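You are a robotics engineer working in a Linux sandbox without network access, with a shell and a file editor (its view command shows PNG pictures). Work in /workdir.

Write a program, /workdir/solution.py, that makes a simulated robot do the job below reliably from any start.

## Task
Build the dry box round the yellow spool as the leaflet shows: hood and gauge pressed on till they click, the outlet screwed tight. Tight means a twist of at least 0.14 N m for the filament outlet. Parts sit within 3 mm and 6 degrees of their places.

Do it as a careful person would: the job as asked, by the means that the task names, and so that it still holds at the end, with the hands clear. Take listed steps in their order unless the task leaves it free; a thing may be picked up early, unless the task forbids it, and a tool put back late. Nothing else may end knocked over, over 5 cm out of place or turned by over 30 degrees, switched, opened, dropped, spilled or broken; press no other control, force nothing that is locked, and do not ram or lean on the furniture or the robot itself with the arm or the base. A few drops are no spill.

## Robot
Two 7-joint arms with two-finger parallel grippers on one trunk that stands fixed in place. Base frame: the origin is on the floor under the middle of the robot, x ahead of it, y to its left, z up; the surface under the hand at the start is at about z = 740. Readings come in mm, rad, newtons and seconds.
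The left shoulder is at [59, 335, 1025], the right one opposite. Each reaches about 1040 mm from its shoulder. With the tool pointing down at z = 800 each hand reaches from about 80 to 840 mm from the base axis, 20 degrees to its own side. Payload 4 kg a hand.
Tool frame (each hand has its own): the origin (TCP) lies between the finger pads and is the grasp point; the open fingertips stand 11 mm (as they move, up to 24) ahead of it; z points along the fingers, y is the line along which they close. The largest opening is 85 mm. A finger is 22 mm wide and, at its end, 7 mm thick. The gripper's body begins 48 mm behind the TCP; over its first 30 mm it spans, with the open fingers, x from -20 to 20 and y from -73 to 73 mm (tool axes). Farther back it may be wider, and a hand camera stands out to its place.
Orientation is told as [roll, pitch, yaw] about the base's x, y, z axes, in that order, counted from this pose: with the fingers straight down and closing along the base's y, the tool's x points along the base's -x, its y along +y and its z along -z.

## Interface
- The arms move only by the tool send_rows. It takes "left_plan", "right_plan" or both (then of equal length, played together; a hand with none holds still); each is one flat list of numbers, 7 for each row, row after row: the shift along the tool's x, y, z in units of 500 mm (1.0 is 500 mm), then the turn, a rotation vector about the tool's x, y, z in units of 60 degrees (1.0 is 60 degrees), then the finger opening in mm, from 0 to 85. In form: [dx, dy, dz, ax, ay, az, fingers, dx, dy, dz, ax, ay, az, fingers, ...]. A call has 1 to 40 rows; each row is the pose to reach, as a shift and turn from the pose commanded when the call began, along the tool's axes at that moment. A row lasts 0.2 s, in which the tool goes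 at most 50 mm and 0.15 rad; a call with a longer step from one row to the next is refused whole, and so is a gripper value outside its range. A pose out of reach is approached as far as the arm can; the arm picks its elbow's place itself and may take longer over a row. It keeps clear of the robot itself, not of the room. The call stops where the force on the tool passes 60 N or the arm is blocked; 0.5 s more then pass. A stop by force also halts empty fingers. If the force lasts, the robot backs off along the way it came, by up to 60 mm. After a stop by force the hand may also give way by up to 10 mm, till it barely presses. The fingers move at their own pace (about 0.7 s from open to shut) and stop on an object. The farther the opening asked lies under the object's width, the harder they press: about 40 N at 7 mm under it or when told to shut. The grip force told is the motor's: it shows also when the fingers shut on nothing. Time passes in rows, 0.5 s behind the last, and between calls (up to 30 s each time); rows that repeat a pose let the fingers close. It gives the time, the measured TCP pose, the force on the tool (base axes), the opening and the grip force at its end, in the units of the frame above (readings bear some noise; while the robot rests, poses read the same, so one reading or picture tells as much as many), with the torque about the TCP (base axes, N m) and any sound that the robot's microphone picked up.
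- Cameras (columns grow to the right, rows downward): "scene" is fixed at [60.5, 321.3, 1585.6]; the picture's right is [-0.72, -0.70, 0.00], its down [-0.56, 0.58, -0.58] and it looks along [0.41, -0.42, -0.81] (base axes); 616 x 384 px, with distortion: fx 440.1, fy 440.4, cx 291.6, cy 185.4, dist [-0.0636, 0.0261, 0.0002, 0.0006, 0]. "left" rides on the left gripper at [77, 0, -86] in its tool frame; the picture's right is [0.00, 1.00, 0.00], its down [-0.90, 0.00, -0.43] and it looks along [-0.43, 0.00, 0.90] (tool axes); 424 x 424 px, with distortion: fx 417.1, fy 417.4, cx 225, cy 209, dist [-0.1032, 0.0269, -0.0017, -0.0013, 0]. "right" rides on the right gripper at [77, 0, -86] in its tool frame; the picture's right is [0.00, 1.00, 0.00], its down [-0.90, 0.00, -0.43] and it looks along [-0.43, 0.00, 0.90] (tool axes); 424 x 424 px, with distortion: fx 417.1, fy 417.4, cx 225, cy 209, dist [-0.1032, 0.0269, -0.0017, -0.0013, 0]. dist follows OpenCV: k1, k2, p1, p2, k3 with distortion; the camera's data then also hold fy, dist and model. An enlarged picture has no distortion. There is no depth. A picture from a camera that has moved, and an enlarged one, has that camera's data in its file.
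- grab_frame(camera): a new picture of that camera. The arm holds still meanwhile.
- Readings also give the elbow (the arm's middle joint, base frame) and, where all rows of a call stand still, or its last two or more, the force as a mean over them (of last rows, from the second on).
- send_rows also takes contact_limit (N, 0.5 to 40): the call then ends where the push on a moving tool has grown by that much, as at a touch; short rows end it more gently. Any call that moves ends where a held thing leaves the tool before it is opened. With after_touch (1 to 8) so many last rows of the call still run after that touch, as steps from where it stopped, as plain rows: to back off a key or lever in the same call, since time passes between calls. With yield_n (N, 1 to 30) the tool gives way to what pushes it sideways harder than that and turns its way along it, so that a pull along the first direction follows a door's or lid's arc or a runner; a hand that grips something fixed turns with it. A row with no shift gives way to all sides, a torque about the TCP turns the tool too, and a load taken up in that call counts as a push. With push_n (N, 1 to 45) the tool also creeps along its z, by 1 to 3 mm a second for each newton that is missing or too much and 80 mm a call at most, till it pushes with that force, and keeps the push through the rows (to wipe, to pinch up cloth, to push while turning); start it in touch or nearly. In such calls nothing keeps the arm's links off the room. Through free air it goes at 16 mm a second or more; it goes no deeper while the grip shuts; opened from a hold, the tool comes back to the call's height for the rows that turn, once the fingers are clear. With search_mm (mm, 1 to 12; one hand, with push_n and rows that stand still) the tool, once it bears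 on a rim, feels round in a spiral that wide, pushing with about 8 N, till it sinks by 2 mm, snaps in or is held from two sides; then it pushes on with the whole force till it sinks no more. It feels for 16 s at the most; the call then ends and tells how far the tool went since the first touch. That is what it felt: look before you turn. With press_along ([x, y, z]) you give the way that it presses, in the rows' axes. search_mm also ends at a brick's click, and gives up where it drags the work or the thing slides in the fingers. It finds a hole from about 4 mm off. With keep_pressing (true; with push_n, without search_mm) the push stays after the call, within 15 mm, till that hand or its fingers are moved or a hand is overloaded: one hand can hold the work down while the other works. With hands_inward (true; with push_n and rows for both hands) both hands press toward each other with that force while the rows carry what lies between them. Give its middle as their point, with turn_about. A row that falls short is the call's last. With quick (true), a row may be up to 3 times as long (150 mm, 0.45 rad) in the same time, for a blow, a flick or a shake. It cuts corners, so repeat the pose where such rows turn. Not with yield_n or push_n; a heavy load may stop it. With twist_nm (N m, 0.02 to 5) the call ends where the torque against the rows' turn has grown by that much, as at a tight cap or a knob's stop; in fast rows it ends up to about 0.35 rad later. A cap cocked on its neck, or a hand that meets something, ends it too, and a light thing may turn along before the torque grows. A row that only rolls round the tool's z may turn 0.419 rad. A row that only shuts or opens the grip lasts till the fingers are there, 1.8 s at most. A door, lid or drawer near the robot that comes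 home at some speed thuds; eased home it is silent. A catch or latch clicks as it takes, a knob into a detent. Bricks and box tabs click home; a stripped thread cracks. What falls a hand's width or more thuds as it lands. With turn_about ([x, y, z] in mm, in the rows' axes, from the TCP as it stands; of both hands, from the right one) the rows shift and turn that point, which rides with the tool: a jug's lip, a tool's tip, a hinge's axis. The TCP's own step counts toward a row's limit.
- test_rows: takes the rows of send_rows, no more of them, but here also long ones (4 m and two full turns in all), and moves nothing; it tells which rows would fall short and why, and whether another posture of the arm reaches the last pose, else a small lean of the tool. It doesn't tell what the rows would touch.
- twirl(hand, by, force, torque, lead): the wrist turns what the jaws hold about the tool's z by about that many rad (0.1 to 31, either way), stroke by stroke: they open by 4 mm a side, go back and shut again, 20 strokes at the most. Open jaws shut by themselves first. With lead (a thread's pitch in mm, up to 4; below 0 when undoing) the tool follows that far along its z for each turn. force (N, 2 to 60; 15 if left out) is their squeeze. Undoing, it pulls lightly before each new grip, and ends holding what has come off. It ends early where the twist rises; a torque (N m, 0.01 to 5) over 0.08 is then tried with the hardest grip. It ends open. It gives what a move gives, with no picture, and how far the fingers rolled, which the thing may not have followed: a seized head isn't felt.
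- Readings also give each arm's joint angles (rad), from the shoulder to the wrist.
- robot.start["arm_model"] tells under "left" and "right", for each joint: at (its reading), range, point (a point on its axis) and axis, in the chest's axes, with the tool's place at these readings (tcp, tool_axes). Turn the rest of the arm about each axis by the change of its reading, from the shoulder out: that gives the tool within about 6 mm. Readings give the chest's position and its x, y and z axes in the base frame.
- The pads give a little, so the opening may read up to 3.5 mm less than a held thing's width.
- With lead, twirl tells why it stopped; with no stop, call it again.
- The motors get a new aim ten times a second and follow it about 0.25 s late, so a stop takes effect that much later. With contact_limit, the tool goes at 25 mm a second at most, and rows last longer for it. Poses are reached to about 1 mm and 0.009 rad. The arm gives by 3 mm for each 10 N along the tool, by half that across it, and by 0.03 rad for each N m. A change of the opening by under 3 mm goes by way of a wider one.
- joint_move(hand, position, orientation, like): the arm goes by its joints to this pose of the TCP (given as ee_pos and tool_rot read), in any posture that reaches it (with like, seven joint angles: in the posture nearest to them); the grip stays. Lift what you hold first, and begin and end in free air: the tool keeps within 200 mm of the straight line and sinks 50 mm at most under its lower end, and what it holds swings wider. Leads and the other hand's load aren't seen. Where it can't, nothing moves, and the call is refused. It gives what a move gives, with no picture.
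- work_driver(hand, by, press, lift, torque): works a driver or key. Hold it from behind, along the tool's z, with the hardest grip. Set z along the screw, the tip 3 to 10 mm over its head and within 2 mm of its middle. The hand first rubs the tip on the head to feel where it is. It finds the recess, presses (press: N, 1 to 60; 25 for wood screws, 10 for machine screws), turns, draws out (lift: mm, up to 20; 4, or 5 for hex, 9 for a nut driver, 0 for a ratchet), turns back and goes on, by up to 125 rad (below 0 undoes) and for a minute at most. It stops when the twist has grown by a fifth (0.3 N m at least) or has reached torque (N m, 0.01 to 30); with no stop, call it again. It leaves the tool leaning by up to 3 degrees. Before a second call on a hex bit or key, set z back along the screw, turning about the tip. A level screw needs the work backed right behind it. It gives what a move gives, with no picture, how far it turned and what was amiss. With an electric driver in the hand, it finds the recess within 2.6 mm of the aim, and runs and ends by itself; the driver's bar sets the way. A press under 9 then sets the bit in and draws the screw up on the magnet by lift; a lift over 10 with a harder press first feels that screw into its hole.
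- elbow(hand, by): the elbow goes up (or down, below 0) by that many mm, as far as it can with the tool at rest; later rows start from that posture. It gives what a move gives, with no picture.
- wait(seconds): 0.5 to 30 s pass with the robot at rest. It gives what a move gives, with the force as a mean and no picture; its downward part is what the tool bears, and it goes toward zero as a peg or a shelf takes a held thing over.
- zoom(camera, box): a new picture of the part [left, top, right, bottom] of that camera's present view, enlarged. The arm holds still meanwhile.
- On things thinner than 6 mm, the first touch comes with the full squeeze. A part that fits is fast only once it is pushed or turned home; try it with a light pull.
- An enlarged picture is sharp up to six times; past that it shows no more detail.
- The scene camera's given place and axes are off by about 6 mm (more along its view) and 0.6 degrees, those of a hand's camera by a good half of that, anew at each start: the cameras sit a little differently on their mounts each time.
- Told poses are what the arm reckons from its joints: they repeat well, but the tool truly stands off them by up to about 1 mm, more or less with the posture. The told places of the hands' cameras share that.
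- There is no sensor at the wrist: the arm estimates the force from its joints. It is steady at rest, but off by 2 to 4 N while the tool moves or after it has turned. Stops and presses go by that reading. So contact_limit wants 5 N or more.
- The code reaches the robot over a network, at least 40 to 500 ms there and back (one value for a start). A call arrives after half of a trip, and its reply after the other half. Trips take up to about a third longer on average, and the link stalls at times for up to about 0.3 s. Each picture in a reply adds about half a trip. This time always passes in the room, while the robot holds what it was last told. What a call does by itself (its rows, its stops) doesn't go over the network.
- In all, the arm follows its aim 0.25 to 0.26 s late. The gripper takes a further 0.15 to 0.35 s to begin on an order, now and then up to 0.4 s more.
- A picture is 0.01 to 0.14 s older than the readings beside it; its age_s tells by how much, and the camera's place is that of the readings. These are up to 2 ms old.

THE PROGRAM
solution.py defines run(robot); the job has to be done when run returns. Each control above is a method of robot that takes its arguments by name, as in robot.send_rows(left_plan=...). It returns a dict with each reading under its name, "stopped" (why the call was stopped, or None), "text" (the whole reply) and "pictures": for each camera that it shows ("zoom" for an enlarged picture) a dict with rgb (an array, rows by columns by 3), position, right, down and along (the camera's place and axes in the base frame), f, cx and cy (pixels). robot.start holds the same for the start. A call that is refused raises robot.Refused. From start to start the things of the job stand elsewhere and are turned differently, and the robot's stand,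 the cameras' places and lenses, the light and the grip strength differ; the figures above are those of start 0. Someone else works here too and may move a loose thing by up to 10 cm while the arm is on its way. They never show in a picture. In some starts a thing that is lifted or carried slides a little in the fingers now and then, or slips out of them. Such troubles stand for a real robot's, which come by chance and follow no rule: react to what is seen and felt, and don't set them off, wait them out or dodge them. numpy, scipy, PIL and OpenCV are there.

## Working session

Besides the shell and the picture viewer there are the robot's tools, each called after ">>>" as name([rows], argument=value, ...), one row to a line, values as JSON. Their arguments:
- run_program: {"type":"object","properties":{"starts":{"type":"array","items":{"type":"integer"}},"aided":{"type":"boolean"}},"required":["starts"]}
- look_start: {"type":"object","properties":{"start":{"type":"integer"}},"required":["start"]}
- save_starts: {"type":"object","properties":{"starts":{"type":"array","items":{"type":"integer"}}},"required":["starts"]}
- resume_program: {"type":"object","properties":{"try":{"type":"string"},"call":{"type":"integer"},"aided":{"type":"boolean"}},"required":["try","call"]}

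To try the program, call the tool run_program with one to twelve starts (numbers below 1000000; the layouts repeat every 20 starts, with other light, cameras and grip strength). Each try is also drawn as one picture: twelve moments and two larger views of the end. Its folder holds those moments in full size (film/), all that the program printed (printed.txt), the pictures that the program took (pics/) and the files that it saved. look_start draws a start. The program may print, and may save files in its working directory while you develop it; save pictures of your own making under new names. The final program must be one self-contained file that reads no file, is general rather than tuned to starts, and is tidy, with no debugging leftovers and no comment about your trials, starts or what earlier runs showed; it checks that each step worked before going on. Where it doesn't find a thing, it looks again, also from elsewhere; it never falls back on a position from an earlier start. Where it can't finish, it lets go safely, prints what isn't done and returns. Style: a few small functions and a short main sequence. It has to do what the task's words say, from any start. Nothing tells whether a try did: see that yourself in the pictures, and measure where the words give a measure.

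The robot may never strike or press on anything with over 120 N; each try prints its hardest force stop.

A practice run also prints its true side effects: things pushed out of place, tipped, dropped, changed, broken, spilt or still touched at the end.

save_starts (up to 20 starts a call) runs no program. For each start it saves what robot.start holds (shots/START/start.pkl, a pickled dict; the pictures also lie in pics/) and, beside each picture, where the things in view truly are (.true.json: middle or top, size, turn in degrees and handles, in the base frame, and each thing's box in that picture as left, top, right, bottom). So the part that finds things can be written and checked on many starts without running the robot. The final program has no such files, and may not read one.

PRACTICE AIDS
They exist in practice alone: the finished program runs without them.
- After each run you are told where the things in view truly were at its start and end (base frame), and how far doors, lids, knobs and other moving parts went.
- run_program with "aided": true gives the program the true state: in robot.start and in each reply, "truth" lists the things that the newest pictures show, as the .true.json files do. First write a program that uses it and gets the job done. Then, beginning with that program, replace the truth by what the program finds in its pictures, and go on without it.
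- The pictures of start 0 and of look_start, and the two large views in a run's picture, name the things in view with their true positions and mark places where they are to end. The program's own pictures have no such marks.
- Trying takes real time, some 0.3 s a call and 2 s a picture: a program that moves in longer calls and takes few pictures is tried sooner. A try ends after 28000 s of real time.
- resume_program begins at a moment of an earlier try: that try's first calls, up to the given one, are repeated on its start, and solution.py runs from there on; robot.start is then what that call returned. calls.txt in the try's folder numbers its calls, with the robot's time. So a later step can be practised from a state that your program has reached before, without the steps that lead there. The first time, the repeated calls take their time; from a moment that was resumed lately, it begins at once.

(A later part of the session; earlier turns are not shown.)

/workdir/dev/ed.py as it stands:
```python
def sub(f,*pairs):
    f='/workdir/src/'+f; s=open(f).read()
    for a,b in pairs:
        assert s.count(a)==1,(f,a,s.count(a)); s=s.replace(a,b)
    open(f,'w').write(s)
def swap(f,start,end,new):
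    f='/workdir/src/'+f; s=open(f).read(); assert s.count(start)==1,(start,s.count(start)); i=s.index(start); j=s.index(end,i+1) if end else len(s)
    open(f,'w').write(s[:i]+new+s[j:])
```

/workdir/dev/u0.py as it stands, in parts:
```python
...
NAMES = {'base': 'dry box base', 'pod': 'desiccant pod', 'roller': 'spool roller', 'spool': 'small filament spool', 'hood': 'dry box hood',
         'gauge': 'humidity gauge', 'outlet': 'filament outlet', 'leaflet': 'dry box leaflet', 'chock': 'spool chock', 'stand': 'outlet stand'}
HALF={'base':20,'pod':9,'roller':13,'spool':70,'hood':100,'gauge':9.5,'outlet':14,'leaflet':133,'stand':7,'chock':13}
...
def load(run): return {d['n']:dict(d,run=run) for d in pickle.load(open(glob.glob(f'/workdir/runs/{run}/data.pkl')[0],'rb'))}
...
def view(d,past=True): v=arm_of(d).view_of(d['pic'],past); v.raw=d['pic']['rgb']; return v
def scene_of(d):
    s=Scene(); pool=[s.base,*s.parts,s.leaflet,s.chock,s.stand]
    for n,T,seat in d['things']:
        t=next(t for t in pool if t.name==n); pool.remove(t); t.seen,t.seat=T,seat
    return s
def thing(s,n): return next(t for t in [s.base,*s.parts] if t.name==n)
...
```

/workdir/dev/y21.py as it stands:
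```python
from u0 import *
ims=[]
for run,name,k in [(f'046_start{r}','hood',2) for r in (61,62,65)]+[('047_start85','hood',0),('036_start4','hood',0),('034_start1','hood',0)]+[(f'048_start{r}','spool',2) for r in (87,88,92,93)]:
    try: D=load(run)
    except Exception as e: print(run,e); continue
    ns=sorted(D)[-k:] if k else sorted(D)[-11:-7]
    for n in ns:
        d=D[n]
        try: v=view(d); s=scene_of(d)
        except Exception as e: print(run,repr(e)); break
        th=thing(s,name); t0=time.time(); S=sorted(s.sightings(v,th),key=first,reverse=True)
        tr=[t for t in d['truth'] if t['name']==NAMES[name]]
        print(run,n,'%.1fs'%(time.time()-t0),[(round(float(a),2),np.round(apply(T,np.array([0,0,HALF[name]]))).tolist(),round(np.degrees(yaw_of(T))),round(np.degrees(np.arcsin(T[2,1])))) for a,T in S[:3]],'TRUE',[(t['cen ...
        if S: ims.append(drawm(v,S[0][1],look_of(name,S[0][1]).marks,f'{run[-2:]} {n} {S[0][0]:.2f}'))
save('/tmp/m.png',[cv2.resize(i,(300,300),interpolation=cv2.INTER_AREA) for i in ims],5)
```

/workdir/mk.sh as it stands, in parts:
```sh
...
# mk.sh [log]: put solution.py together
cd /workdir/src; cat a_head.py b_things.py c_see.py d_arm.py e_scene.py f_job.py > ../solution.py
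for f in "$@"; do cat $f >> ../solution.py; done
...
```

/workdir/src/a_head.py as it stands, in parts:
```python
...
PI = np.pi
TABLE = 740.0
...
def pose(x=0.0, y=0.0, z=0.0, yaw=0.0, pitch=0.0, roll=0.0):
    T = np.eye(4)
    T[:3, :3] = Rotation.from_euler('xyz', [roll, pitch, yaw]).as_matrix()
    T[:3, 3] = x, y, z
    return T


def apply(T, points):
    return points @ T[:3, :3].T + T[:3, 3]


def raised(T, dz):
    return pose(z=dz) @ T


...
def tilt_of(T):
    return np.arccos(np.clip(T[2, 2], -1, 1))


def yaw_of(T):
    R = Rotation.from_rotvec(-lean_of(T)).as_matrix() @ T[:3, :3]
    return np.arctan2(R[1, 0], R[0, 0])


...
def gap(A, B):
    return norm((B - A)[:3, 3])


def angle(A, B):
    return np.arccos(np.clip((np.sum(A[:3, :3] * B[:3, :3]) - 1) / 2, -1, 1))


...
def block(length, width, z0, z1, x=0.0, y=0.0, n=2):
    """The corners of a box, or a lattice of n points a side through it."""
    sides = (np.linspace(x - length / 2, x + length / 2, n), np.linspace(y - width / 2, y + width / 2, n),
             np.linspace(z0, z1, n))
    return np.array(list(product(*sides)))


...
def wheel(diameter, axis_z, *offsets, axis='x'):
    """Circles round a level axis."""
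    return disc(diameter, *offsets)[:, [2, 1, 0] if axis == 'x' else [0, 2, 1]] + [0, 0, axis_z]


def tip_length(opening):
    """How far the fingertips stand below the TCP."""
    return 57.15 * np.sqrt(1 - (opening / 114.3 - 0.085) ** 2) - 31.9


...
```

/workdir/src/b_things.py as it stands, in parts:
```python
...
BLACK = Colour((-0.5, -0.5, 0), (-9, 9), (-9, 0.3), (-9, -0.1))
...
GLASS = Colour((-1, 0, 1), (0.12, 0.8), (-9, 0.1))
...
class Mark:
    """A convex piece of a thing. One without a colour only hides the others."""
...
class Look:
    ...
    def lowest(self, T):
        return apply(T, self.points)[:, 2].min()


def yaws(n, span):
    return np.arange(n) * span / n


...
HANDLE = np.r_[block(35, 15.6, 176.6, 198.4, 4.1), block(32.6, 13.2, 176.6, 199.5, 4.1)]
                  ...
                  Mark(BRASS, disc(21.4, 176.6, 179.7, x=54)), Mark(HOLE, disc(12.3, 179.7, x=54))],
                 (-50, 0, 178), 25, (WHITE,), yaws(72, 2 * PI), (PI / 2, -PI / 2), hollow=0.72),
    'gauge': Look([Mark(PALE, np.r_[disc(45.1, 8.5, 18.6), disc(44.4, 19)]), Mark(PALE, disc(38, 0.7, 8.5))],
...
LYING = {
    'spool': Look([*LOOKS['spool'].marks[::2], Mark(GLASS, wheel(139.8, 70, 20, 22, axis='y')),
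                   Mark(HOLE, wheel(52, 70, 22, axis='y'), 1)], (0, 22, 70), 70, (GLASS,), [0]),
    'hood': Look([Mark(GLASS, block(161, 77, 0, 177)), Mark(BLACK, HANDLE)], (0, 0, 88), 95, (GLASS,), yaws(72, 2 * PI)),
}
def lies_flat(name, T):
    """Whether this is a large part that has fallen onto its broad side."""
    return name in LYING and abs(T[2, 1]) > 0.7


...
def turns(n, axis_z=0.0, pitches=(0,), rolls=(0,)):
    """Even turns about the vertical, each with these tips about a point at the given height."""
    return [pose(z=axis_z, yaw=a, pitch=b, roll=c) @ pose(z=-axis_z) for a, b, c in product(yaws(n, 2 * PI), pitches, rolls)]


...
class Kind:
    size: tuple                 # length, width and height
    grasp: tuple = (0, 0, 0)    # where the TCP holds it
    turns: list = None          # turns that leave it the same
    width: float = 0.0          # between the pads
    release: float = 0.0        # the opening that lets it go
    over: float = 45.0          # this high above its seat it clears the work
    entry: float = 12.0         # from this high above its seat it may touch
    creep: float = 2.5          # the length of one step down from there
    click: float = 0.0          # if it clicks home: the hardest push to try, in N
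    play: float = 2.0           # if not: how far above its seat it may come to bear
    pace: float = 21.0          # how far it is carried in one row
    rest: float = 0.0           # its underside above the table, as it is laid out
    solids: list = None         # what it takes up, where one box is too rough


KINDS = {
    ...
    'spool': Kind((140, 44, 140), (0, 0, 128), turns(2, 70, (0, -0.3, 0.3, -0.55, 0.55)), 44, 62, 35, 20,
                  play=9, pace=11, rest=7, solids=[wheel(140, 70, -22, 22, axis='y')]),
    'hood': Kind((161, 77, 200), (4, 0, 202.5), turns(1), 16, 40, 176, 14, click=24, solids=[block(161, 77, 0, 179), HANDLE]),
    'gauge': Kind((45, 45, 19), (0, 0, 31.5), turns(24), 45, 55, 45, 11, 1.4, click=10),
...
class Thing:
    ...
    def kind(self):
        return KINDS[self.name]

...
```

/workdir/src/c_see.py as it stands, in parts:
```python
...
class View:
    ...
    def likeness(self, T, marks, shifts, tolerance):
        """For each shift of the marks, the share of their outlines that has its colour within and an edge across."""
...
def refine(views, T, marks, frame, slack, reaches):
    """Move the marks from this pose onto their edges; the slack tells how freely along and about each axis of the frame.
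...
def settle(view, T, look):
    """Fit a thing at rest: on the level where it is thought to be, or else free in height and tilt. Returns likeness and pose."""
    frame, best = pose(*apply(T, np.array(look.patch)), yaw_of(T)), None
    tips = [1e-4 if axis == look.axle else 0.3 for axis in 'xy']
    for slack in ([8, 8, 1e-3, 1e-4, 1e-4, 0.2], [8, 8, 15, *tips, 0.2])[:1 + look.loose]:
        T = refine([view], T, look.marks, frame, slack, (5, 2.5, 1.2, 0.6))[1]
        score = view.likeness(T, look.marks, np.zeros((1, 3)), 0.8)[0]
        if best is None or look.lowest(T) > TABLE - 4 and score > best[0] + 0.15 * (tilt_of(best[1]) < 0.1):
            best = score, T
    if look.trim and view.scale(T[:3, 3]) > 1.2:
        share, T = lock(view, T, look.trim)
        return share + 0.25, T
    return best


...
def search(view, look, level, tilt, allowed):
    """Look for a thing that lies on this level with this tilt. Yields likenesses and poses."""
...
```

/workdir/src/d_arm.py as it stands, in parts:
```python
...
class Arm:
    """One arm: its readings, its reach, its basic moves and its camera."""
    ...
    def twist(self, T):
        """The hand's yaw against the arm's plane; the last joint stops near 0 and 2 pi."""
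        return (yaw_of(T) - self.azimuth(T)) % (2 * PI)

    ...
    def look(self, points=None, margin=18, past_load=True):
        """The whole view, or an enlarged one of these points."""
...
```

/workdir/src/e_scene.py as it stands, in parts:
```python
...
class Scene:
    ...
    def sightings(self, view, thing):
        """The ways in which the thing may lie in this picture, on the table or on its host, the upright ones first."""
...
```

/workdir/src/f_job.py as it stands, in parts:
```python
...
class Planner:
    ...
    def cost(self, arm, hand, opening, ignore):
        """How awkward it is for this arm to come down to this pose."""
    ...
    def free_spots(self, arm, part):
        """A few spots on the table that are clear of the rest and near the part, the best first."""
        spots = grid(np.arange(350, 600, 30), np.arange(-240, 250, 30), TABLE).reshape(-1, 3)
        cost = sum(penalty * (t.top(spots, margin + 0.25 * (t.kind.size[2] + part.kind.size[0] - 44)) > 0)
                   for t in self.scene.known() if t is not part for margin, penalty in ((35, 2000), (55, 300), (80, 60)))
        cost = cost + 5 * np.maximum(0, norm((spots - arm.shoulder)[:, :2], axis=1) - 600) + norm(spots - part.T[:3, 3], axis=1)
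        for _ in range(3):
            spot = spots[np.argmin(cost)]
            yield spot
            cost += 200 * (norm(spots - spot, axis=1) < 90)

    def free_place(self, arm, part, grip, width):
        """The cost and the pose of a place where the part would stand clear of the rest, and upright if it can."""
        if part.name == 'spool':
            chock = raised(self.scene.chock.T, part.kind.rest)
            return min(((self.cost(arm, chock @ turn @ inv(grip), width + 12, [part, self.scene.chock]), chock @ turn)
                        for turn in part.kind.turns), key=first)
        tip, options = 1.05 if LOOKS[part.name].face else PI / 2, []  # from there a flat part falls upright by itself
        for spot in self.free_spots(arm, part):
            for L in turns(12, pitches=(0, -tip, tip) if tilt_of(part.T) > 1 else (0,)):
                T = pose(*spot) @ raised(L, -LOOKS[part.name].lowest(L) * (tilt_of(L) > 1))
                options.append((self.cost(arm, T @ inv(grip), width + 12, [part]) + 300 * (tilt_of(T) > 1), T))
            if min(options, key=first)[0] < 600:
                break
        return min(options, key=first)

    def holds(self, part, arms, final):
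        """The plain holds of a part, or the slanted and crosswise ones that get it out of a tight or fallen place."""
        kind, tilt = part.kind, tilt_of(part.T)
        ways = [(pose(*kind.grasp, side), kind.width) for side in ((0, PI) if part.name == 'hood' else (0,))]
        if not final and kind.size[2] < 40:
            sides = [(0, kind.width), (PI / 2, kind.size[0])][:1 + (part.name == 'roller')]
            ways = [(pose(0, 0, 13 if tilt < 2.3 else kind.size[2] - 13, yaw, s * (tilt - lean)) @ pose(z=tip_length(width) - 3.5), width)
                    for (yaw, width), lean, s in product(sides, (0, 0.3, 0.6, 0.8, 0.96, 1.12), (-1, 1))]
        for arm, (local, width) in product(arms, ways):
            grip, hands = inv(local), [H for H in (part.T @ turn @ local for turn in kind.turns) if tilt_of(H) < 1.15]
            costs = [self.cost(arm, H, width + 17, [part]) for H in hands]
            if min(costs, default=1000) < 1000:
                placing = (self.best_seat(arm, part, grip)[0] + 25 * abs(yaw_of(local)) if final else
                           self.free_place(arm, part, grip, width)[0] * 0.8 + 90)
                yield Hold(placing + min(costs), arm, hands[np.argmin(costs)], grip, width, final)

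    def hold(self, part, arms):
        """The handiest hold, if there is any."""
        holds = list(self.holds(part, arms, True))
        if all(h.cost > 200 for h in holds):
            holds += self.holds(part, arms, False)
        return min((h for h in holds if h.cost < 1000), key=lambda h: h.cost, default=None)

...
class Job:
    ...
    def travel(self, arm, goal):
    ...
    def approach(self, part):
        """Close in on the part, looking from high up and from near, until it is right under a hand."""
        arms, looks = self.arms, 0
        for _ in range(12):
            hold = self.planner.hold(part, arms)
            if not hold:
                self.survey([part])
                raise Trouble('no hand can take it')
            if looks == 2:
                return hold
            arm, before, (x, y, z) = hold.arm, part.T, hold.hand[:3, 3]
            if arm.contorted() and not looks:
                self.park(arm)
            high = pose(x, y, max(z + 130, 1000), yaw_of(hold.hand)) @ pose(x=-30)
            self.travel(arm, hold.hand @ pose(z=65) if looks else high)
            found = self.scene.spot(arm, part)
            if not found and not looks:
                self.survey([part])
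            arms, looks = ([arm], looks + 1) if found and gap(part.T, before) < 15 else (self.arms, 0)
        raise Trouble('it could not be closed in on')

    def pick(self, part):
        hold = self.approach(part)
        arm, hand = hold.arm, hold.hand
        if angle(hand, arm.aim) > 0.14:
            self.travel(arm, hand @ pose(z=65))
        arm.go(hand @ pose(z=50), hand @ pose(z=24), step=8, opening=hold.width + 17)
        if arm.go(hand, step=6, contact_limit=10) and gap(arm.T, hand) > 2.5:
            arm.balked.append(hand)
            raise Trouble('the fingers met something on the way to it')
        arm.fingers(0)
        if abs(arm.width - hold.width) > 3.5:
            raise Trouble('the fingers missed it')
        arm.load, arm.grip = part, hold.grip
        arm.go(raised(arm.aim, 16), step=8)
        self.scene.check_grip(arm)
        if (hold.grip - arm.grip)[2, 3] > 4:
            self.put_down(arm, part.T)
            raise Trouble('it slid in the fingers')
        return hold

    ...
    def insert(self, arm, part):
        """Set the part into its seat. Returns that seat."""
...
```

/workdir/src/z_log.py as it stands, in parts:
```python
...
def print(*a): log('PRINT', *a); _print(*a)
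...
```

View /tmp/m.png

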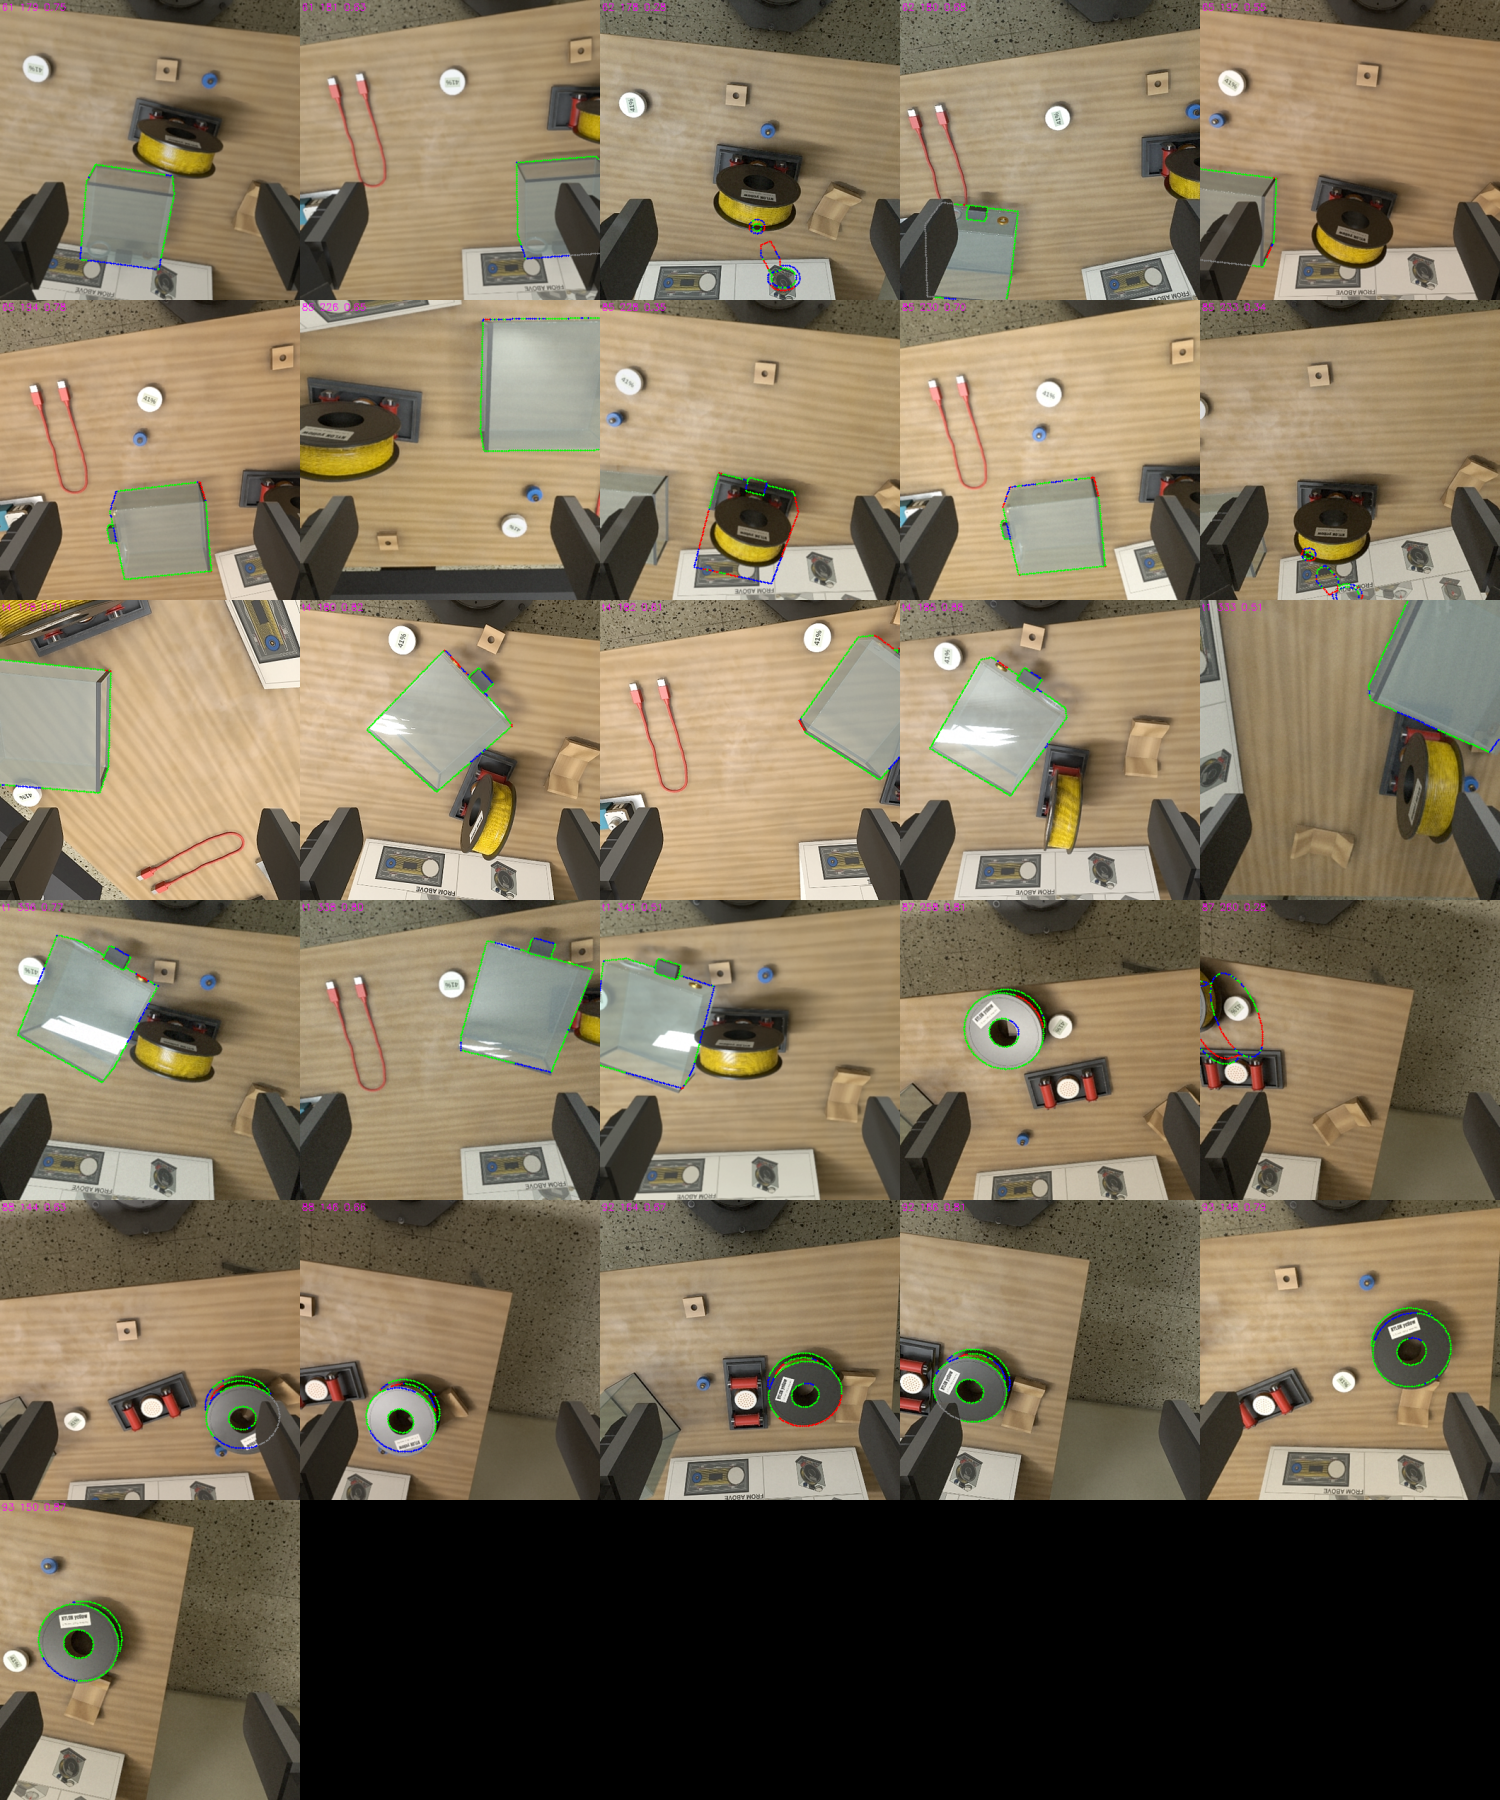

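```bash
cd /workdir; python - <<'E'
import sys; sys.path.insert(0,'dev')
from ed import *
sub('b_things.py',
("""yaws(72, 2 * PI), (PI / 2, -PI / 2), hollow=0.72),""","""yaws(72, 2 * PI), (PI / 2,), hollow=0.72),"""),
("Mark(GLASS, block(161, 77, 0, 177)), Mark(BLACK, HANDLE)]","Mark(GLASS, block(161, 77, 0, 177)), Mark(BLACK, HANDLE - [4.1, 0, 0])]"),
("""    solids: list = None         # what it takes up, where one box is too rough
""","""    solids: list = None         # what it takes up, where one box is too rough
    lying: tuple = ()           # for a large part on its side: the width between the pads, and the hand's poses
"""),
("""solids=[wheel(140, 70, -22, 22, axis='y')]),""","""solids=[wheel(140, 70, -22, 22, axis='y')],
                  lying=(46.4, [t @ pose(0, 24.3, 116.8, roll=-PI / 2) @ pose(yaw=a)
                                for t in turns(1, 70, yaws(8, 2 * PI)) for a in (0, PI)])),"""),
("""solids=[block(161, 77, 0, 179), HANDLE]),""","""solids=[block(161, 77, 0, 179), HANDLE],
                 lying=(35, [pose(z=190, roll=-a) @ pose(z=tip_length(35) - 7, yaw=b) for a in (0.45, 0.7, 0.95, 1.25)
                             for b in (-PI / 2, PI / 2)])),"""),
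)
sub('f_job.py',
("margin + 0.25 * (t.kind.size[2] + part.kind.size[0] - 44))","margin + t.kind.size[2] / 4 + part.kind.size[0] / 2 - 22)"),
("""        if part.name == 'spool':
            chock = raised(self.scene.chock.T, part.kind.rest)
            return min(((self.cost(arm, chock @ turn @ inv(grip), width + 12, [part, self.scene.chock]), chock @ turn)
                        for turn in part.kind.turns), key=first)
""",""),
("if tilt_of(part.T) > 1 else (0,)):","if tilt_of(part.T) > 1 and not part.kind.lying else (0,)):"),
("""        if not final and kind.size[2] < 40:
""","""        if lies_flat(part.name, part.T):
            ways = [] if final else [(local, kind.lying[0]) for local in kind.lying[1]]
        elif not final and not kind.lying:
"""),
("""            arm, before, (x, y, z) = hold.arm, part.T, hold.hand[:3, 3]
""","""            arm, before, (x, y, _) = hold.arm, part.T, apply(part.T, np.array([0, 0, part.kind.size[2] / 2]))
"""),
("""            high = pose(x, y, max(z + 130, 1000), yaw_of(hold.hand)) @ pose(x=-30)
            self.travel(arm, hold.hand @ pose(z=65) if looks else high)
""","""            high = pose(x, y, max(1000, TABLE + 2.05 * part.kind.size[0]), yaw_of(hold.hand)) @ pose(x=-30)
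            self.travel(arm, hold.hand @ pose(z=65) if looks and not lies_flat(part.name, part.T) else high)
"""),
("if angle(hand, arm.aim) > 0.14:","if angle(hand, arm.aim) > 0.14 or gap(hand, arm.aim) > 90:"),
)
E
cd dev; cat y13.py | head -30; cat > y22.py <<'E'
from u0 import *
for run,name in [(f'048_start{r}','spool') for r in (87,88,92,93)]+[('046_start65','hood'),('046_start62','hood'),('034_start1','hood')]:
    D=load(run)
    for n in sorted(D)[-2:] if '034' not in run else (336,338):
        d=D[n]; v=view(d); s=scene_of(d); th=thing(s,name); a,T=max(s.sightings(v,th),key=first)
        if a<.5: continue
        o=[]
        for k in range(4):
            o.append((round(float(a),2),np.round(apply(T,np.array([0,0,HALF[name]]))).astype(int).tolist(),round(np.degrees(np.arccos(T[2,1])))))
            a,T=settle(v,T,LYING[name])
        print(run,n,o,[(t['centre'],t['tilt']) for t in d['truth'] if t['name']==NAMES[name]])
E
python y22.py
```

```text
from y0 import *
def job_of(d,other=None):
    s=scene_of(d); arms=[]
    class R: start={f'{n}_{k}':v for n in('left','right') for k,v in dict(tool_rot=[0,0,0],ee_pos=[400,0,1100],contact_force=[0,0,0],gripper_width=85).items()}
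    for n in ('right','left'):
        R.start[f'{n}_joint angles']=[0]*7; R.start['text']=''; a=Arm(R,n); a.T=a.aim=a.parking; arms.append(a)
    return s,arms,Planner(s,arms)
def show(h,P,part):
    if not h: print('none'); return
    pl=P.free_place(h.arm,part,h.grip,h.width)
    print(round(h.cost),h.arm.name,h.final,'hand',h.hand[:3,3],'z',h.hand[:3,2],'tw %.1f'%h.arm.twist(h.hand),'| place',round(pl[0]),pl[1][:3,3],'tilt %.2f'%tilt_of(pl[1]),'hand z',(pl[1]@inv(h.grip))[:3,2])
if __name__=='__main__':
    d=load('036_start8')[420]; s,arms,P=job_of(d); o=thing(s,'outlet'); t0=time.time(); show(P.hold(o,arms),P,o); print(time.time()-t0)
    for name,tilt in (('outlet',PI/2),('gauge',PI),('gauge',PI/2)):
      o=thing(s,name); o.seat=None
      for xy in ((420,-180),(680,107),(480,30)):
        for yaw in (0,1.6,3.1,4.7):
            L=pose(yaw=yaw,roll=tilt); o.T=pose(*xy,TABLE-LOOKS[name].lowest(L))@L; print(name,xy,yaw,end=' '); show(P.hold(o,arms),P,o)
            if tilt==PI: break
      o.T=pose(300,-300,740)
    d=load('036_start15')[316]; s,arms,P=job_of(d); o=thing(s,'outlet'); show(P.hold(o,arms),P,o)
048_start87 258 [(0.81, [416, -68, 769], 0), (0.8, [416, -68, 769], 0), (0.81, [416, -68, 769], 0), (0.81, [416, -68, 769], 0)] [([416.0, -67.0, 773.0], 171)]
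048_start88 144 [(0.63, [615, 179, 769], 7), (0.63, [615, 179, 769], 7), (0.63, [615, 180, 768], 8), (0.63, [615, 180, 769], 8)] [([617.0, 180.0, 780.0], 16)]
048_start88 146 [(0.66, [618, 177, 769], 7), (0.67, [616, 178, 772], 9), (0.67, [616, 178, 772], 9), (0.67, [616, 178, 772], 9)] [([617.0, 180.0, 780.0], 16)]
048_start92 164 [(0.67, [560, 108, 769], 0), (0.67, [560, 109, 769], 0), (0.67, [560, 108, 769], 0), (0.67, [560, 109, 769], 0)] [([563.0, 110.0, 762.0], 180)]
048_start92 166 [(0.81, [564, 108, 760], 1), (0.8, [564, 108, 760], 1), (0.8, [564, 108, 760], 1), (0.8, [564, 108, 760], 1)] [([563.0, 110.0, 762.0], 180)]
048_start93 148 [(0.79, [469, 132, 769], 0), (0.79, [469, 132, 769], 0), (0.79, [469, 132, 769], 0), (0.79, [469, 132, 769], 0)] [([470.0, 129.0, 776.0], 12)]
048_start93 150 [(0.87, [467, 131, 774], 4), (0.93, [466, 132, 780], 6), (0.97, [471, 130, 773], 11), (0.97, [471, 130, 773], 11)] [([470.0, 129.0, 776.0], 12)]
046_start65 192 [(0.55, [630, -297, 778], 0), (0.55, [630, -297, 778], 0), (0.55, [630, -297, 778], 0), (0.55, [630, -297, 778], 0)] [([628.0, -296.0, 778.0], 90)]
046_start65 194 [(0.75, [629, -296, 779], 0), (0.75, [629, -296, 779], 0), (0.75, [629, -296, 779], 0), (0.75, [629, -296, 779], 0)] [([628.0, -296.0, 778.0], 90)]
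046_start62 180 [(0.56, [681, -484, 778], 0), (0.55, [681, -484, 778], 0), (0.56, [681, -484, 778], 0), (0.56, [681, -484, 778], 0)] [([653.0, -474.0, 781.0], 89)]
034_start1 338 [(0.68, [391, -146, 778], 0), (0.66, [391, -146, 778], 0), (0.66, [391, -146, 778], 0), (0.66, [391, -146, 778], 0)] [([387.0, -146.0, 789.0], 90)]
```

```bash
cd /workdir/dev; cat > y22.py <<'E'
from u0 import *
import pickle
cases=[]
for run,name in [(f'048_start{r}','spool') for r in (87,88,92,93)]+[('046_start65','hood'),('046_start61','hood'),('046_start62','hood'),('034_start1','hood'),('047_start85','hood'),('036_start4','hood')]:
    D=load(run)
    for n in {'034':(336,338,341),'047':(226,230),'036':(180,185)}.get(run[:3],sorted(D)[-2:]):
        d=D[n]; v=view(d); s=scene_of(d); th=thing(s,name); look=LYING[name]
        st=[]; keep=settle
        settle=lambda view,T,look:(st.append(T),(0,T))[1]
        list(search(v,look,TABLE,PI/2,lambda p:True)); settle=keep
        tr=[t for t in d['truth'] if t['name']==NAMES[name]][0]
        c=lambda T:apply(T,np.array([0,0,HALF[name]]))
        st=[T for T in st if norm(c(T)-tr['centre'])<45]
        print(run,n,tr['centre'],tr['yaw'],tr['tilt'])
        for T0 in st:
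            frame=pose(*apply(T0,np.array(look.patch)),yaw_of(T0)); o=[('start',np.round(c(T0)-tr['centre']).astype(int).tolist())]
            for R,sl in (((5,2.5,1.2,.6),15),((12,8,5,2.5,1.2,.6),15),((16,12,8,5,3,2,1.2,.6),25)):
                T=refine([v],T0,look.marks,frame,[8,8,1e-3,1e-4,1e-4,.2],R)[1]; s1=v.likeness(T,look.marks,np.zeros((1,3)),.8)[0]
                T=refine([v],T,look.marks,frame,[8,8,sl,.3,.3,.2],R)[1]
                o.append((round(float(s1),2),round(float(v.likeness(T,look.marks,np.zeros((1,3)),.8)[0]),2),np.round(c(T)-tr['centre']).astype(int).tolist(),round(np.degrees(np.arccos(T[2,1]))),round(look.lowest(T)-TABLE)))
            print('    ',*o)
E
python y22.py
```

```text
048_start87 258 [416.0, -67.0, 773.0] -54.0 171
048_start87 260 [416.0, -67.0, 773.0] -54.0 171
048_start88 144 [617.0, 180.0, 780.0] -60.0 16
048_start88 146 [617.0, 180.0, 780.0] -60.0 16
048_start92 164 [563.0, 110.0, 762.0] -22.0 180
048_start92 166 [563.0, 110.0, 762.0] -22.0 180
048_start93 148 [470.0, 129.0, 776.0] 104.0 12
048_start93 150 [470.0, 129.0, 776.0] 104.0 12
046_start65 192 [628.0, -296.0, 778.0] 178.0 90
046_start65 194 [628.0, -296.0, 778.0] 178.0 90
046_start61 179 [631.0, -80.0, 778.0] 86.0 90
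046_start61 181 [631.0, -80.0, 778.0] 86.0 90
046_start62 178 [653.0, -474.0, 781.0] 74.0 89
046_start62 180 [653.0, -474.0, 781.0] 74.0 89
034_start1 336 [387.0, -146.0, 789.0] 67.0 90
034_start1 338 [387.0, -146.0, 789.0] 67.0 90
034_start1 341 [387.0, -146.0, 789.0] 67.0 90
047_start85 226 [629.0, -308.0, 778.0] 179.0 90
047_start85 230 [629.0, -308.0, 778.0] 179.0 90
036_start4 180 [399.0, -59.0, 778.0] -131.0 90
036_start4 185 [399.0, -59.0, 778.0] -131.0 90
```

```bash
cd /workdir/dev; sed -i 's/^import pickle/import u0/; s/        settle=lambda/        u0.settle=lambda/; s/; settle=keep/; u0.settle=keep/' y22.py; python y22.py
```

```text
048_start87 258 [416.0, -67.0, 773.0] -54.0 171
     ('start', [4, -2, -11]) (0.87, 0.88, [1, 0, -5], 9, -5) (0.87, 0.88, [1, 0, -5], 9, -5) (0.86, 0.88, [1, 0, -5], 9, -5)
048_start87 260 [416.0, -67.0, 773.0] -54.0 171
048_start88 144 [617.0, 180.0, 780.0] -60.0 16
     ('start', [0, -3, -18]) (0.57, 0.57, [1, -1, -20], 4, -6) (0.56, 0.72, [1, 0, -4], 14, -2) (0.57, 0.71, [1, 0, -4], 14, -2)
048_start88 146 [617.0, 180.0, 780.0] -60.0 16
     ('start', [0, -9, -18]) (0.53, 0.51, [0, -8, -17], 4, -4) (0.55, 0.82, [1, -2, -3], 15, -3) (0.55, 0.82, [1, -2, -3], 15, -3)
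048_start92 164 [563.0, 110.0, 762.0] -22.0 180
     ('start', [-2, 1, 0]) (0.79, 0.85, [2, 0, -7], 2, -9) (0.79, 0.85, [2, 0, -6], 2, -9) (0.79, 0.85, [2, 0, -7], 2, -9)
048_start92 166 [563.0, 110.0, 762.0] -22.0 180
     ('start', [-2, 0, 0]) (0.79, 0.81, [2, -3, -5], 2, -8) (0.79, 0.8, [2, -3, -6], 2, -9) (0.8, 0.8, [2, -3, -5], 2, -8)
048_start93 148 [470.0, 129.0, 776.0] 104.0 12
     ('start', [-1, 4, -14]) (0.69, 0.94, [2, 2, -9], 10, -7) (0.71, 0.93, [2, 2, -10], 11, -8) (0.72, 0.93, [2, 2, -9], 11, -8)
048_start93 150 [470.0, 129.0, 776.0] 104.0 12
     ('start', [-2, -1, -14]) (0.68, 0.73, [0, 0, -15], 1, -2) (0.68, 0.96, [1, 0, -4], 12, -4) (0.62, 0.97, [1, 1, -4], 11, -3)
046_start65 192 [628.0, -296.0, 778.0] 178.0 90
     ('start', [0, -2, 0]) (0.55, 0.56, [2, -1, 0], 2, -5) (0.55, 0.56, [2, -1, 0], 2, -4) (0.55, 0.56, [2, -1, 0], 2, -5)
046_start65 194 [628.0, -296.0, 778.0] 178.0 90
     ('start', [3, 2, 0]) (0.75, 0.8, [4, 0, -3], 1, -5) (0.75, 0.8, [4, 0, -3], 1, -5) (0.75, 0.76, [8, 1, -10], 4, -17)
046_start61 179 [631.0, -80.0, 778.0] 86.0 90
     ('start', [-1, 0, 0]) (0.74, 0.75, [0, 0, -2], 1, -4) (0.74, 0.76, [0, 0, -2], 0, -3) (0.74, 0.75, [0, 0, -2], 1, -4)
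046_start61 181 [631.0, -80.0, 778.0] 86.0 90
     ('start', [-6, -1, 0]) (0.63, 0.65, [-1, 2, -4], 1, -7) (0.63, 0.64, [-2, 2, -3], 1, -5) (0.63, 0.64, [-1, 2, -3], 1, -5)
046_start62 178 [653.0, -474.0, 781.0] 74.0 89
046_start62 180 [653.0, -474.0, 781.0] 74.0 89
     ('start', [27, -12, -2]) (0.56, 0.58, [28, -9, -4], 5, -10) (0.57, 0.59, [25, -8, -3], 3, -6) (0.57, 0.58, [25, -8, -3], 3, -7)
034_start1 336 [387.0, -146.0, 789.0] 67.0 90
     ('start', [2, -6, -10]) (0.46, 0.58, [3, -3, -7], 6, -8) (0.5, 0.72, [0, -1, -2], 7, -2) (0.5, 0.72, [0, -1, -2], 7, -1)
034_start1 338 [387.0, -146.0, 789.0] 67.0 90
     ('start', [2, 1, -10]) (0.68, 0.64, [4, -1, -7], 1, 2) (0.73, 0.83, [-2, -1, 0], 6, 2) (0.73, 0.83, [-2, -1, 0], 6, 3)
034_start1 341 [387.0, -146.0, 789.0] 67.0 90
     ('start', [2, -6, -10]) (0.51, 0.59, [0, -2, -6], 2, 1) (0.51, 0.63, [-1, -2, -2], 8, -3) (0.51, 0.63, [-1, -3, -2], 8, -4)
047_start85 226 [629.0, -308.0, 778.0] 179.0 90
     ('start', [2, -3, 0]) (0.65, 0.78, [0, 0, -2], 2, -6) (0.56, 0.79, [-1, 0, -6], 0, -7) (0.56, 0.79, [-2, 0, -7], 0, -8)
047_start85 230 [629.0, -308.0, 778.0] 179.0 90
     ('start', [-3, 2, 0]) (0.66, 0.78, [2, 1, -5], 1, -7) (0.66, 0.78, [2, 1, -5], 1, -7) (0.66, 0.78, [2, 1, -5], 1, -7)
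036_start4 180 [399.0, -59.0, 778.0] -131.0 90
     ('start', [-2, -1, 0]) (0.76, 0.77, [0, -1, -2], 1, -4) (0.76, 0.77, [0, -1, -2], 1, -4) (0.75, 0.77, [0, -1, -2], 1, -4)
036_start4 185 [399.0, -59.0, 778.0] -131.0 90
     ('start', [-3, 0, 0]) (0.81, 0.81, [-1, -1, -2], 1, -3) (0.81, 0.81, [-1, -1, -2], 1, -3) (0.81, 0.81, [-1, -1, -2], 1, -3)
```

```bash
cd /workdir; python - <<'E'
import sys; sys.path.insert(0,'dev')
from ed import *
sub('c_see.py',
("""    for slack in ([8, 8, 1e-3, 1e-4, 1e-4, 0.2], [8, 8, 15, *tips, 0.2])[:1 + look.loose]:
        T = refine([view], T, look.marks, frame, slack, (5, 2.5, 1.2, 0.6))[1]
        score = view.likeness(T, look.marks, np.zeros((1, 3)), 0.8)[0]
        if best is None or look.lowest(T) > TABLE - 4 and score > best[0] + 0.15 * (tilt_of(best[1]) < 0.1):
            best = score, T
""","""    large = look.loose and look.radius > 60
    for slack in ([8, 8, 1e-3, 1e-4, 1e-4, 0.2], [8, 8, 15, *tips, 0.2])[:1 + look.loose]:
        T = refine([view], T, look.marks, frame, slack, (12, 8) * large + (5, 2.5, 1.2, 0.6))[1]
        score, sunk = view.likeness(T, look.marks, np.zeros((1, 3)), 0.8)[0], max(0, TABLE - look.lowest(T))
        if best is None or sunk < (12 if large else 4) and score > best[0] + 0.15 * (tilt_of(best[1]) < 0.1):
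            sight = view.eye - frame[:3, 3]
            best = score, pose(*sight / sight[2] * sunk) @ T
"""))
E
cd dev; python y21.py | cut -c1-230; cat > y23.py <<'E'
from u0 import *
def job_of(d):
    s=scene_of(d); arms=[]
    class R: start={f'{n}_{k}':v for n in('left','right') for k,v in dict(tool_rot=[0,0,0],ee_pos=[400,0,1100],contact_force=[0,0,0],gripper_width=85).items()}
    for n in ('right','left'):
        R.start[f'{n}_joint angles']=[0]*7; R.start['text']=''; a=Arm(R,n); a.T=a.aim=a.parking; arms.append(a)
    return s,arms,Planner(s,arms)
def show(h,P,part):
    if not h: print('none'); return
    pl=P.free_place(h.arm,part,h.grip,h.width); H=pl[1]@inv(h.grip)
    print(round(h.cost),h.arm.name,h.final,'hand',h.hand[:3,3].round(),'z',h.hand[:3,2],'tw %.1f'%h.arm.twist(h.hand),'| place',round(pl[0]),pl[1][:3,3],'tilt %.2f'%tilt_of(pl[1]),'hand',H[:3,3].round(),'z',H[:3,2],'tw %.1f'%h.arm.twist(H))
if __name__=='__main__':
  for run,name,n in [(f'048_start{r}','spool',n) for r,n in ((87,258),(88,146),(92,166),(93,150))]+[('046_start65','hood',194),('046_start61','hood',179),('046_start62','hood',180),('034_start1','hood',338),('047_start85','hood',230),('036_start4','hood',185)]:
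    d=load(run)[n]; s,arms,P=job_of(d); o=thing(s,name); o.T=max(s.sightings(view(d),o),key=first)[1]; t0=time.time(); print(run,end=' '); show(P.hold(o,arms),P,o); print('   %.1f s'%(time.time()-t0))
E
python y23.py
```

```text
046_start61 179 4.5s [(0.76, [629.0, -80.0, 779.0], 86, 90), (0.33, [640.0, -147.0, 840.0], -159, 0), (0.29, [617.0, -147.0, 840.0], 8, 0)] TRUE [([631.0, -80.0, 778.0], 86.0, 90)]
046_start61 181 3.5s [(0.64, [626.0, -80.0, 780.0], 86, 89), (0.27, [635.0, -196.0, 840.0], 51, 0), (0.27, [615.0, -195.0, 840.0], 15, 0)] TRUE [([631.0, -80.0, 778.0], 86.0, 90)]
046_start62 178 5.3s [(0.28, [575.0, 0.0, 840.0], -151, 0), (0.28, [557.0, -5.0, 788.0], 178, 90), (0.27, [613.0, 20.0, 850.0], -7, 0)] TRUE [([653.0, -474.0, 781.0], 74.0, 89)]
046_start62 180 4.7s [(0.59, [673.0, -479.0, 784.0], 70, 87), (0.36, [561.0, -12.0, 779.0], 178, 90), (0.35, [557.0, -14.0, 789.0], 174, 86)] TRUE [([653.0, -474.0, 781.0], 74.0, 89)]
046_start65 192 4.7s [(0.56, [627.0, -295.0, 783.0], -5, 88), (0.37, [622.0, -35.0, 786.0], -98, 86), (0.34, [627.0, -17.0, 790.0], 165, 83)] TRUE [([628.0, -296.0, 778.0], 178.0, 90)]
046_start65 194 4.8s [(0.8, [628.0, -296.0, 780.0], -3, 89), (0.27, [652.0, -152.0, 840.0], -1, 0), (0.27, [610.0, -157.0, 840.0], 5, 0)] TRUE [([628.0, -296.0, 778.0], 178.0, 90)]
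047_start85 226 4.6s [(0.79, [629.0, -306.0, 779.0], -1, 90), (0.42, [528.0, -22.0, 779.0], -99, 90), (0.42, [530.0, -24.0, 788.0], -99, 90)] TRUE [([629.0, -308.0, 778.0], 179.0, 90)]
047_start85 228 4.8s [(0.36, [618.0, -35.0, 787.0], -97, 85), (0.34, [618.0, -34.0, 789.0], -96, 85), (0.33, [607.0, -53.0, 840.0], -160, 0)] TRUE [([629.0, -308.0, 778.0], 179.0, 90)]
047_start85 230 5.0s [(0.78, [626.0, -306.0, 780.0], -1, 89), (0.28, [607.0, -154.0, 840.0], -2, 0)] TRUE [([629.0, -308.0, 778.0], 179.0, 90)]
047_start85 233 4.7s [(0.34, [625.0, -33.0, 840.0], -151, 0), (0.33, [618.0, -40.0, 786.0], -98, 86), (0.32, [609.0, -2.0, 840.0], -140, 0)] TRUE [([629.0, -308.0, 778.0], 179.0, 90)]
036_start4 178 3.0s [(0.73, [400.0, -59.0, 779.0], -131, 89), (0.3, [149.0, -367.0, 780.0], -89, 89)] TRUE [([399.0, -59.0, 778.0], -131.0, 90)]
036_start4 180 3.7s [(0.77, [398.0, -59.0, 780.0], -130, 89), (0.33, [575.0, 42.0, 840.0], -160, 0), (0.33, [601.0, 52.0, 850.0], 167, 0)] TRUE [([399.0, -59.0, 778.0], -131.0, 90)]
036_start4 182 4.0s [(0.69, [399.0, -60.0, 779.0], -131, 90), (0.3, [458.0, -493.0, 840.0], -104, 0), (0.26, [612.0, -133.0, 840.0], 57, 0)] TRUE [([399.0, -59.0, 778.0], -131.0, 90)]
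036_start4 185 3.1s [(0.81, [397.0, -59.0, 780.0], -131, 89), (0.35, [571.0, -75.0, 850.0], -100, 0), (0.32, [559.0, 59.0, 840.0], -154, 0)] TRUE [([399.0, -59.0, 778.0], -131.0, 90)]
034_start1 333 3.1s [(0.55, [388.0, -146.0, 788.0], -120, 84)] TRUE [([387.0, -146.0, 789.0], 67.0, 90)]
034_start1 336 2.7s [(0.72, [386.0, -147.0, 788.0], -120, 83), (0.34, [623.0, -146.0, 840.0], -154, 0), (0.29, [588.0, -120.0, 840.0], 95, 0)] TRUE [([387.0, -146.0, 789.0], 67.0, 90)]
034_start1 338 2.4s [(0.83, [385.0, -147.0, 789.0], -119, 84), (0.32, [586.0, -224.0, 840.0], -100, 0), (0.28, [624.0, -199.0, 840.0], -152, 0)] TRUE [([387.0, -146.0, 789.0], 67.0, 90)]
034_start1 341 3.4s [(0.63, [385.0, -147.0, 790.0], -121, 82), (0.31, [582.0, -122.0, 840.0], -150, 0), (0.26, [367.0, 2.0, 850.0], -174, 0)] TRUE [([387.0, -146.0, 789.0], 67.0, 90)]
048_start87 258 1.8s [(0.88, [415.0, -65.0, 773.0], -1, 81), (0.28, [375.0, -39.0, 817.0], 66, 0), (0.28, [378.0, -43.0, 817.0], 69, 0)] TRUE [([416.0, -67.0, 773.0], -54.0, 171)]
048_start87 260 1.0s [(0.28, [427.0, 42.0, 817.0], 26, 0), (0.24, [429.0, 43.0, 817.0], 34, 0)] TRUE [([416.0, -67.0, 773.0], -54.0, 171)]
048_start88 144 2.6s [(0.71, [617.0, 179.0, 778.0], 12, 77), (0.38, [555.0, 193.0, 817.0], 101, 0), (0.38, [557.0, 192.0, 817.0], 100, 0)] TRUE [([617.0, 180.0, 780.0], -60.0, 16)]
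048_start88 146 0.6s [(0.82, [616.0, 179.0, 780.0], 13, 75), (0.33, [551.0, 208.0, 817.0], 94, 0)] TRUE [([617.0, 180.0, 780.0], -60.0, 16)]
048_start92 164 1.1s [(0.85, [560.0, 109.0, 765.0], -2, 88), (0.39, [530.0, 108.0, 817.0], 101, 0), (0.32, [496.0, 106.0, 817.0], 87, 0)] TRUE [([563.0, 110.0, 762.0], -22.0, 180)]
048_start92 166 0.6s [(0.8, [560.0, 109.0, 765.0], -5, 88), (0.35, [538.0, 125.0, 817.0], 103, 0)] TRUE [([563.0, 110.0, 762.0], -22.0, 180)]
048_start93 148 0.2s [(0.93, [469.0, 130.0, 774.0], 7, 79)] TRUE [([470.0, 129.0, 776.0], 104.0, 12)]
048_start93 150 0.6s [(0.97, [470.0, 130.0, 775.0], 8, 79), (0.3, [438.0, 161.0, 817.0], 45, 0)] TRUE [([470.0, 129.0, 776.0], 104.0, 12)]
048_start87 233 left False hand [ 426. -114.  790.] z [ 0.01 -0.16  0.99] tw 1.1 | place 158 [ 350. -180.  740.] tilt 0.00 hand [ 383. -156.  843.] z [0. 1. 0.] tw 1.8
   3.3 s
048_start88 243 left False hand [644. 141. 804.] z [-0.2  -0.18  0.96] tw 1.1 | place 158 [410. 210. 740.] tilt 0.00 hand [427. 248. 843.] z [-0.5   0.87  0.  ] tw 1.5
   3.3 s
048_start92 220 left False hand [523. 136. 790.] z [0.03 0.02 1.  ] tw 1.4 | place 158 [380. 210. 740.] tilt 0.00 hand [352. 254. 810.] z [ 0.5   0.87 -0.  ] tw 1.3
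   3.1 s
048_start93 236 left False hand [484.  88. 803.] z [-0.19  0.01  0.98] tw 0.9 | place 158 [410. 240. 740.] tilt 0.00 hand [427. 278. 843.] z [-0.5   0.87  0.  ] tw 1.5
   3.2 s
046_start65 230 right False hand [ 625. -391.  796.] z [ 0.01 -0.32  0.95] tw 4.8 | place 133 [380. 150. 740.] tilt 0.00 hand [388. 136. 935.] z [ 0.47 -0.82  0.32] tw 1.1
   0.2 s
046_start61 none
   0.0 s
046_start62 none
   0.0 s
034_start1 329 right False hand [ 297. -111.  805.] z [-0.33  0.03  0.94] tw 5.1 | place 125 [ 500. -240.  740.] tilt 0.00 hand [ 508. -254.  935.] z [ 0.47 -0.82  0.32] tw 5.1
   0.4 s
047_start85 230 right False hand [ 625. -402.  795.] z [ 0.01 -0.32  0.95] tw 4.8 | place 133 [380. 150. 740.] tilt 0.00 hand [388. 136. 935.] z [ 0.47 -0.82  0.32] tw 1.1
   0.2 s
036_start4 224 right False hand [325.   3. 795.] z [-0.24  0.21  0.95] tw 4.7 | place 125 [ 470. -240.  740.] tilt 0.00 hand [ 478. -254.  935.] z [ 0.47 -0.82  0.32] tw 5.1
   0.3 s
```

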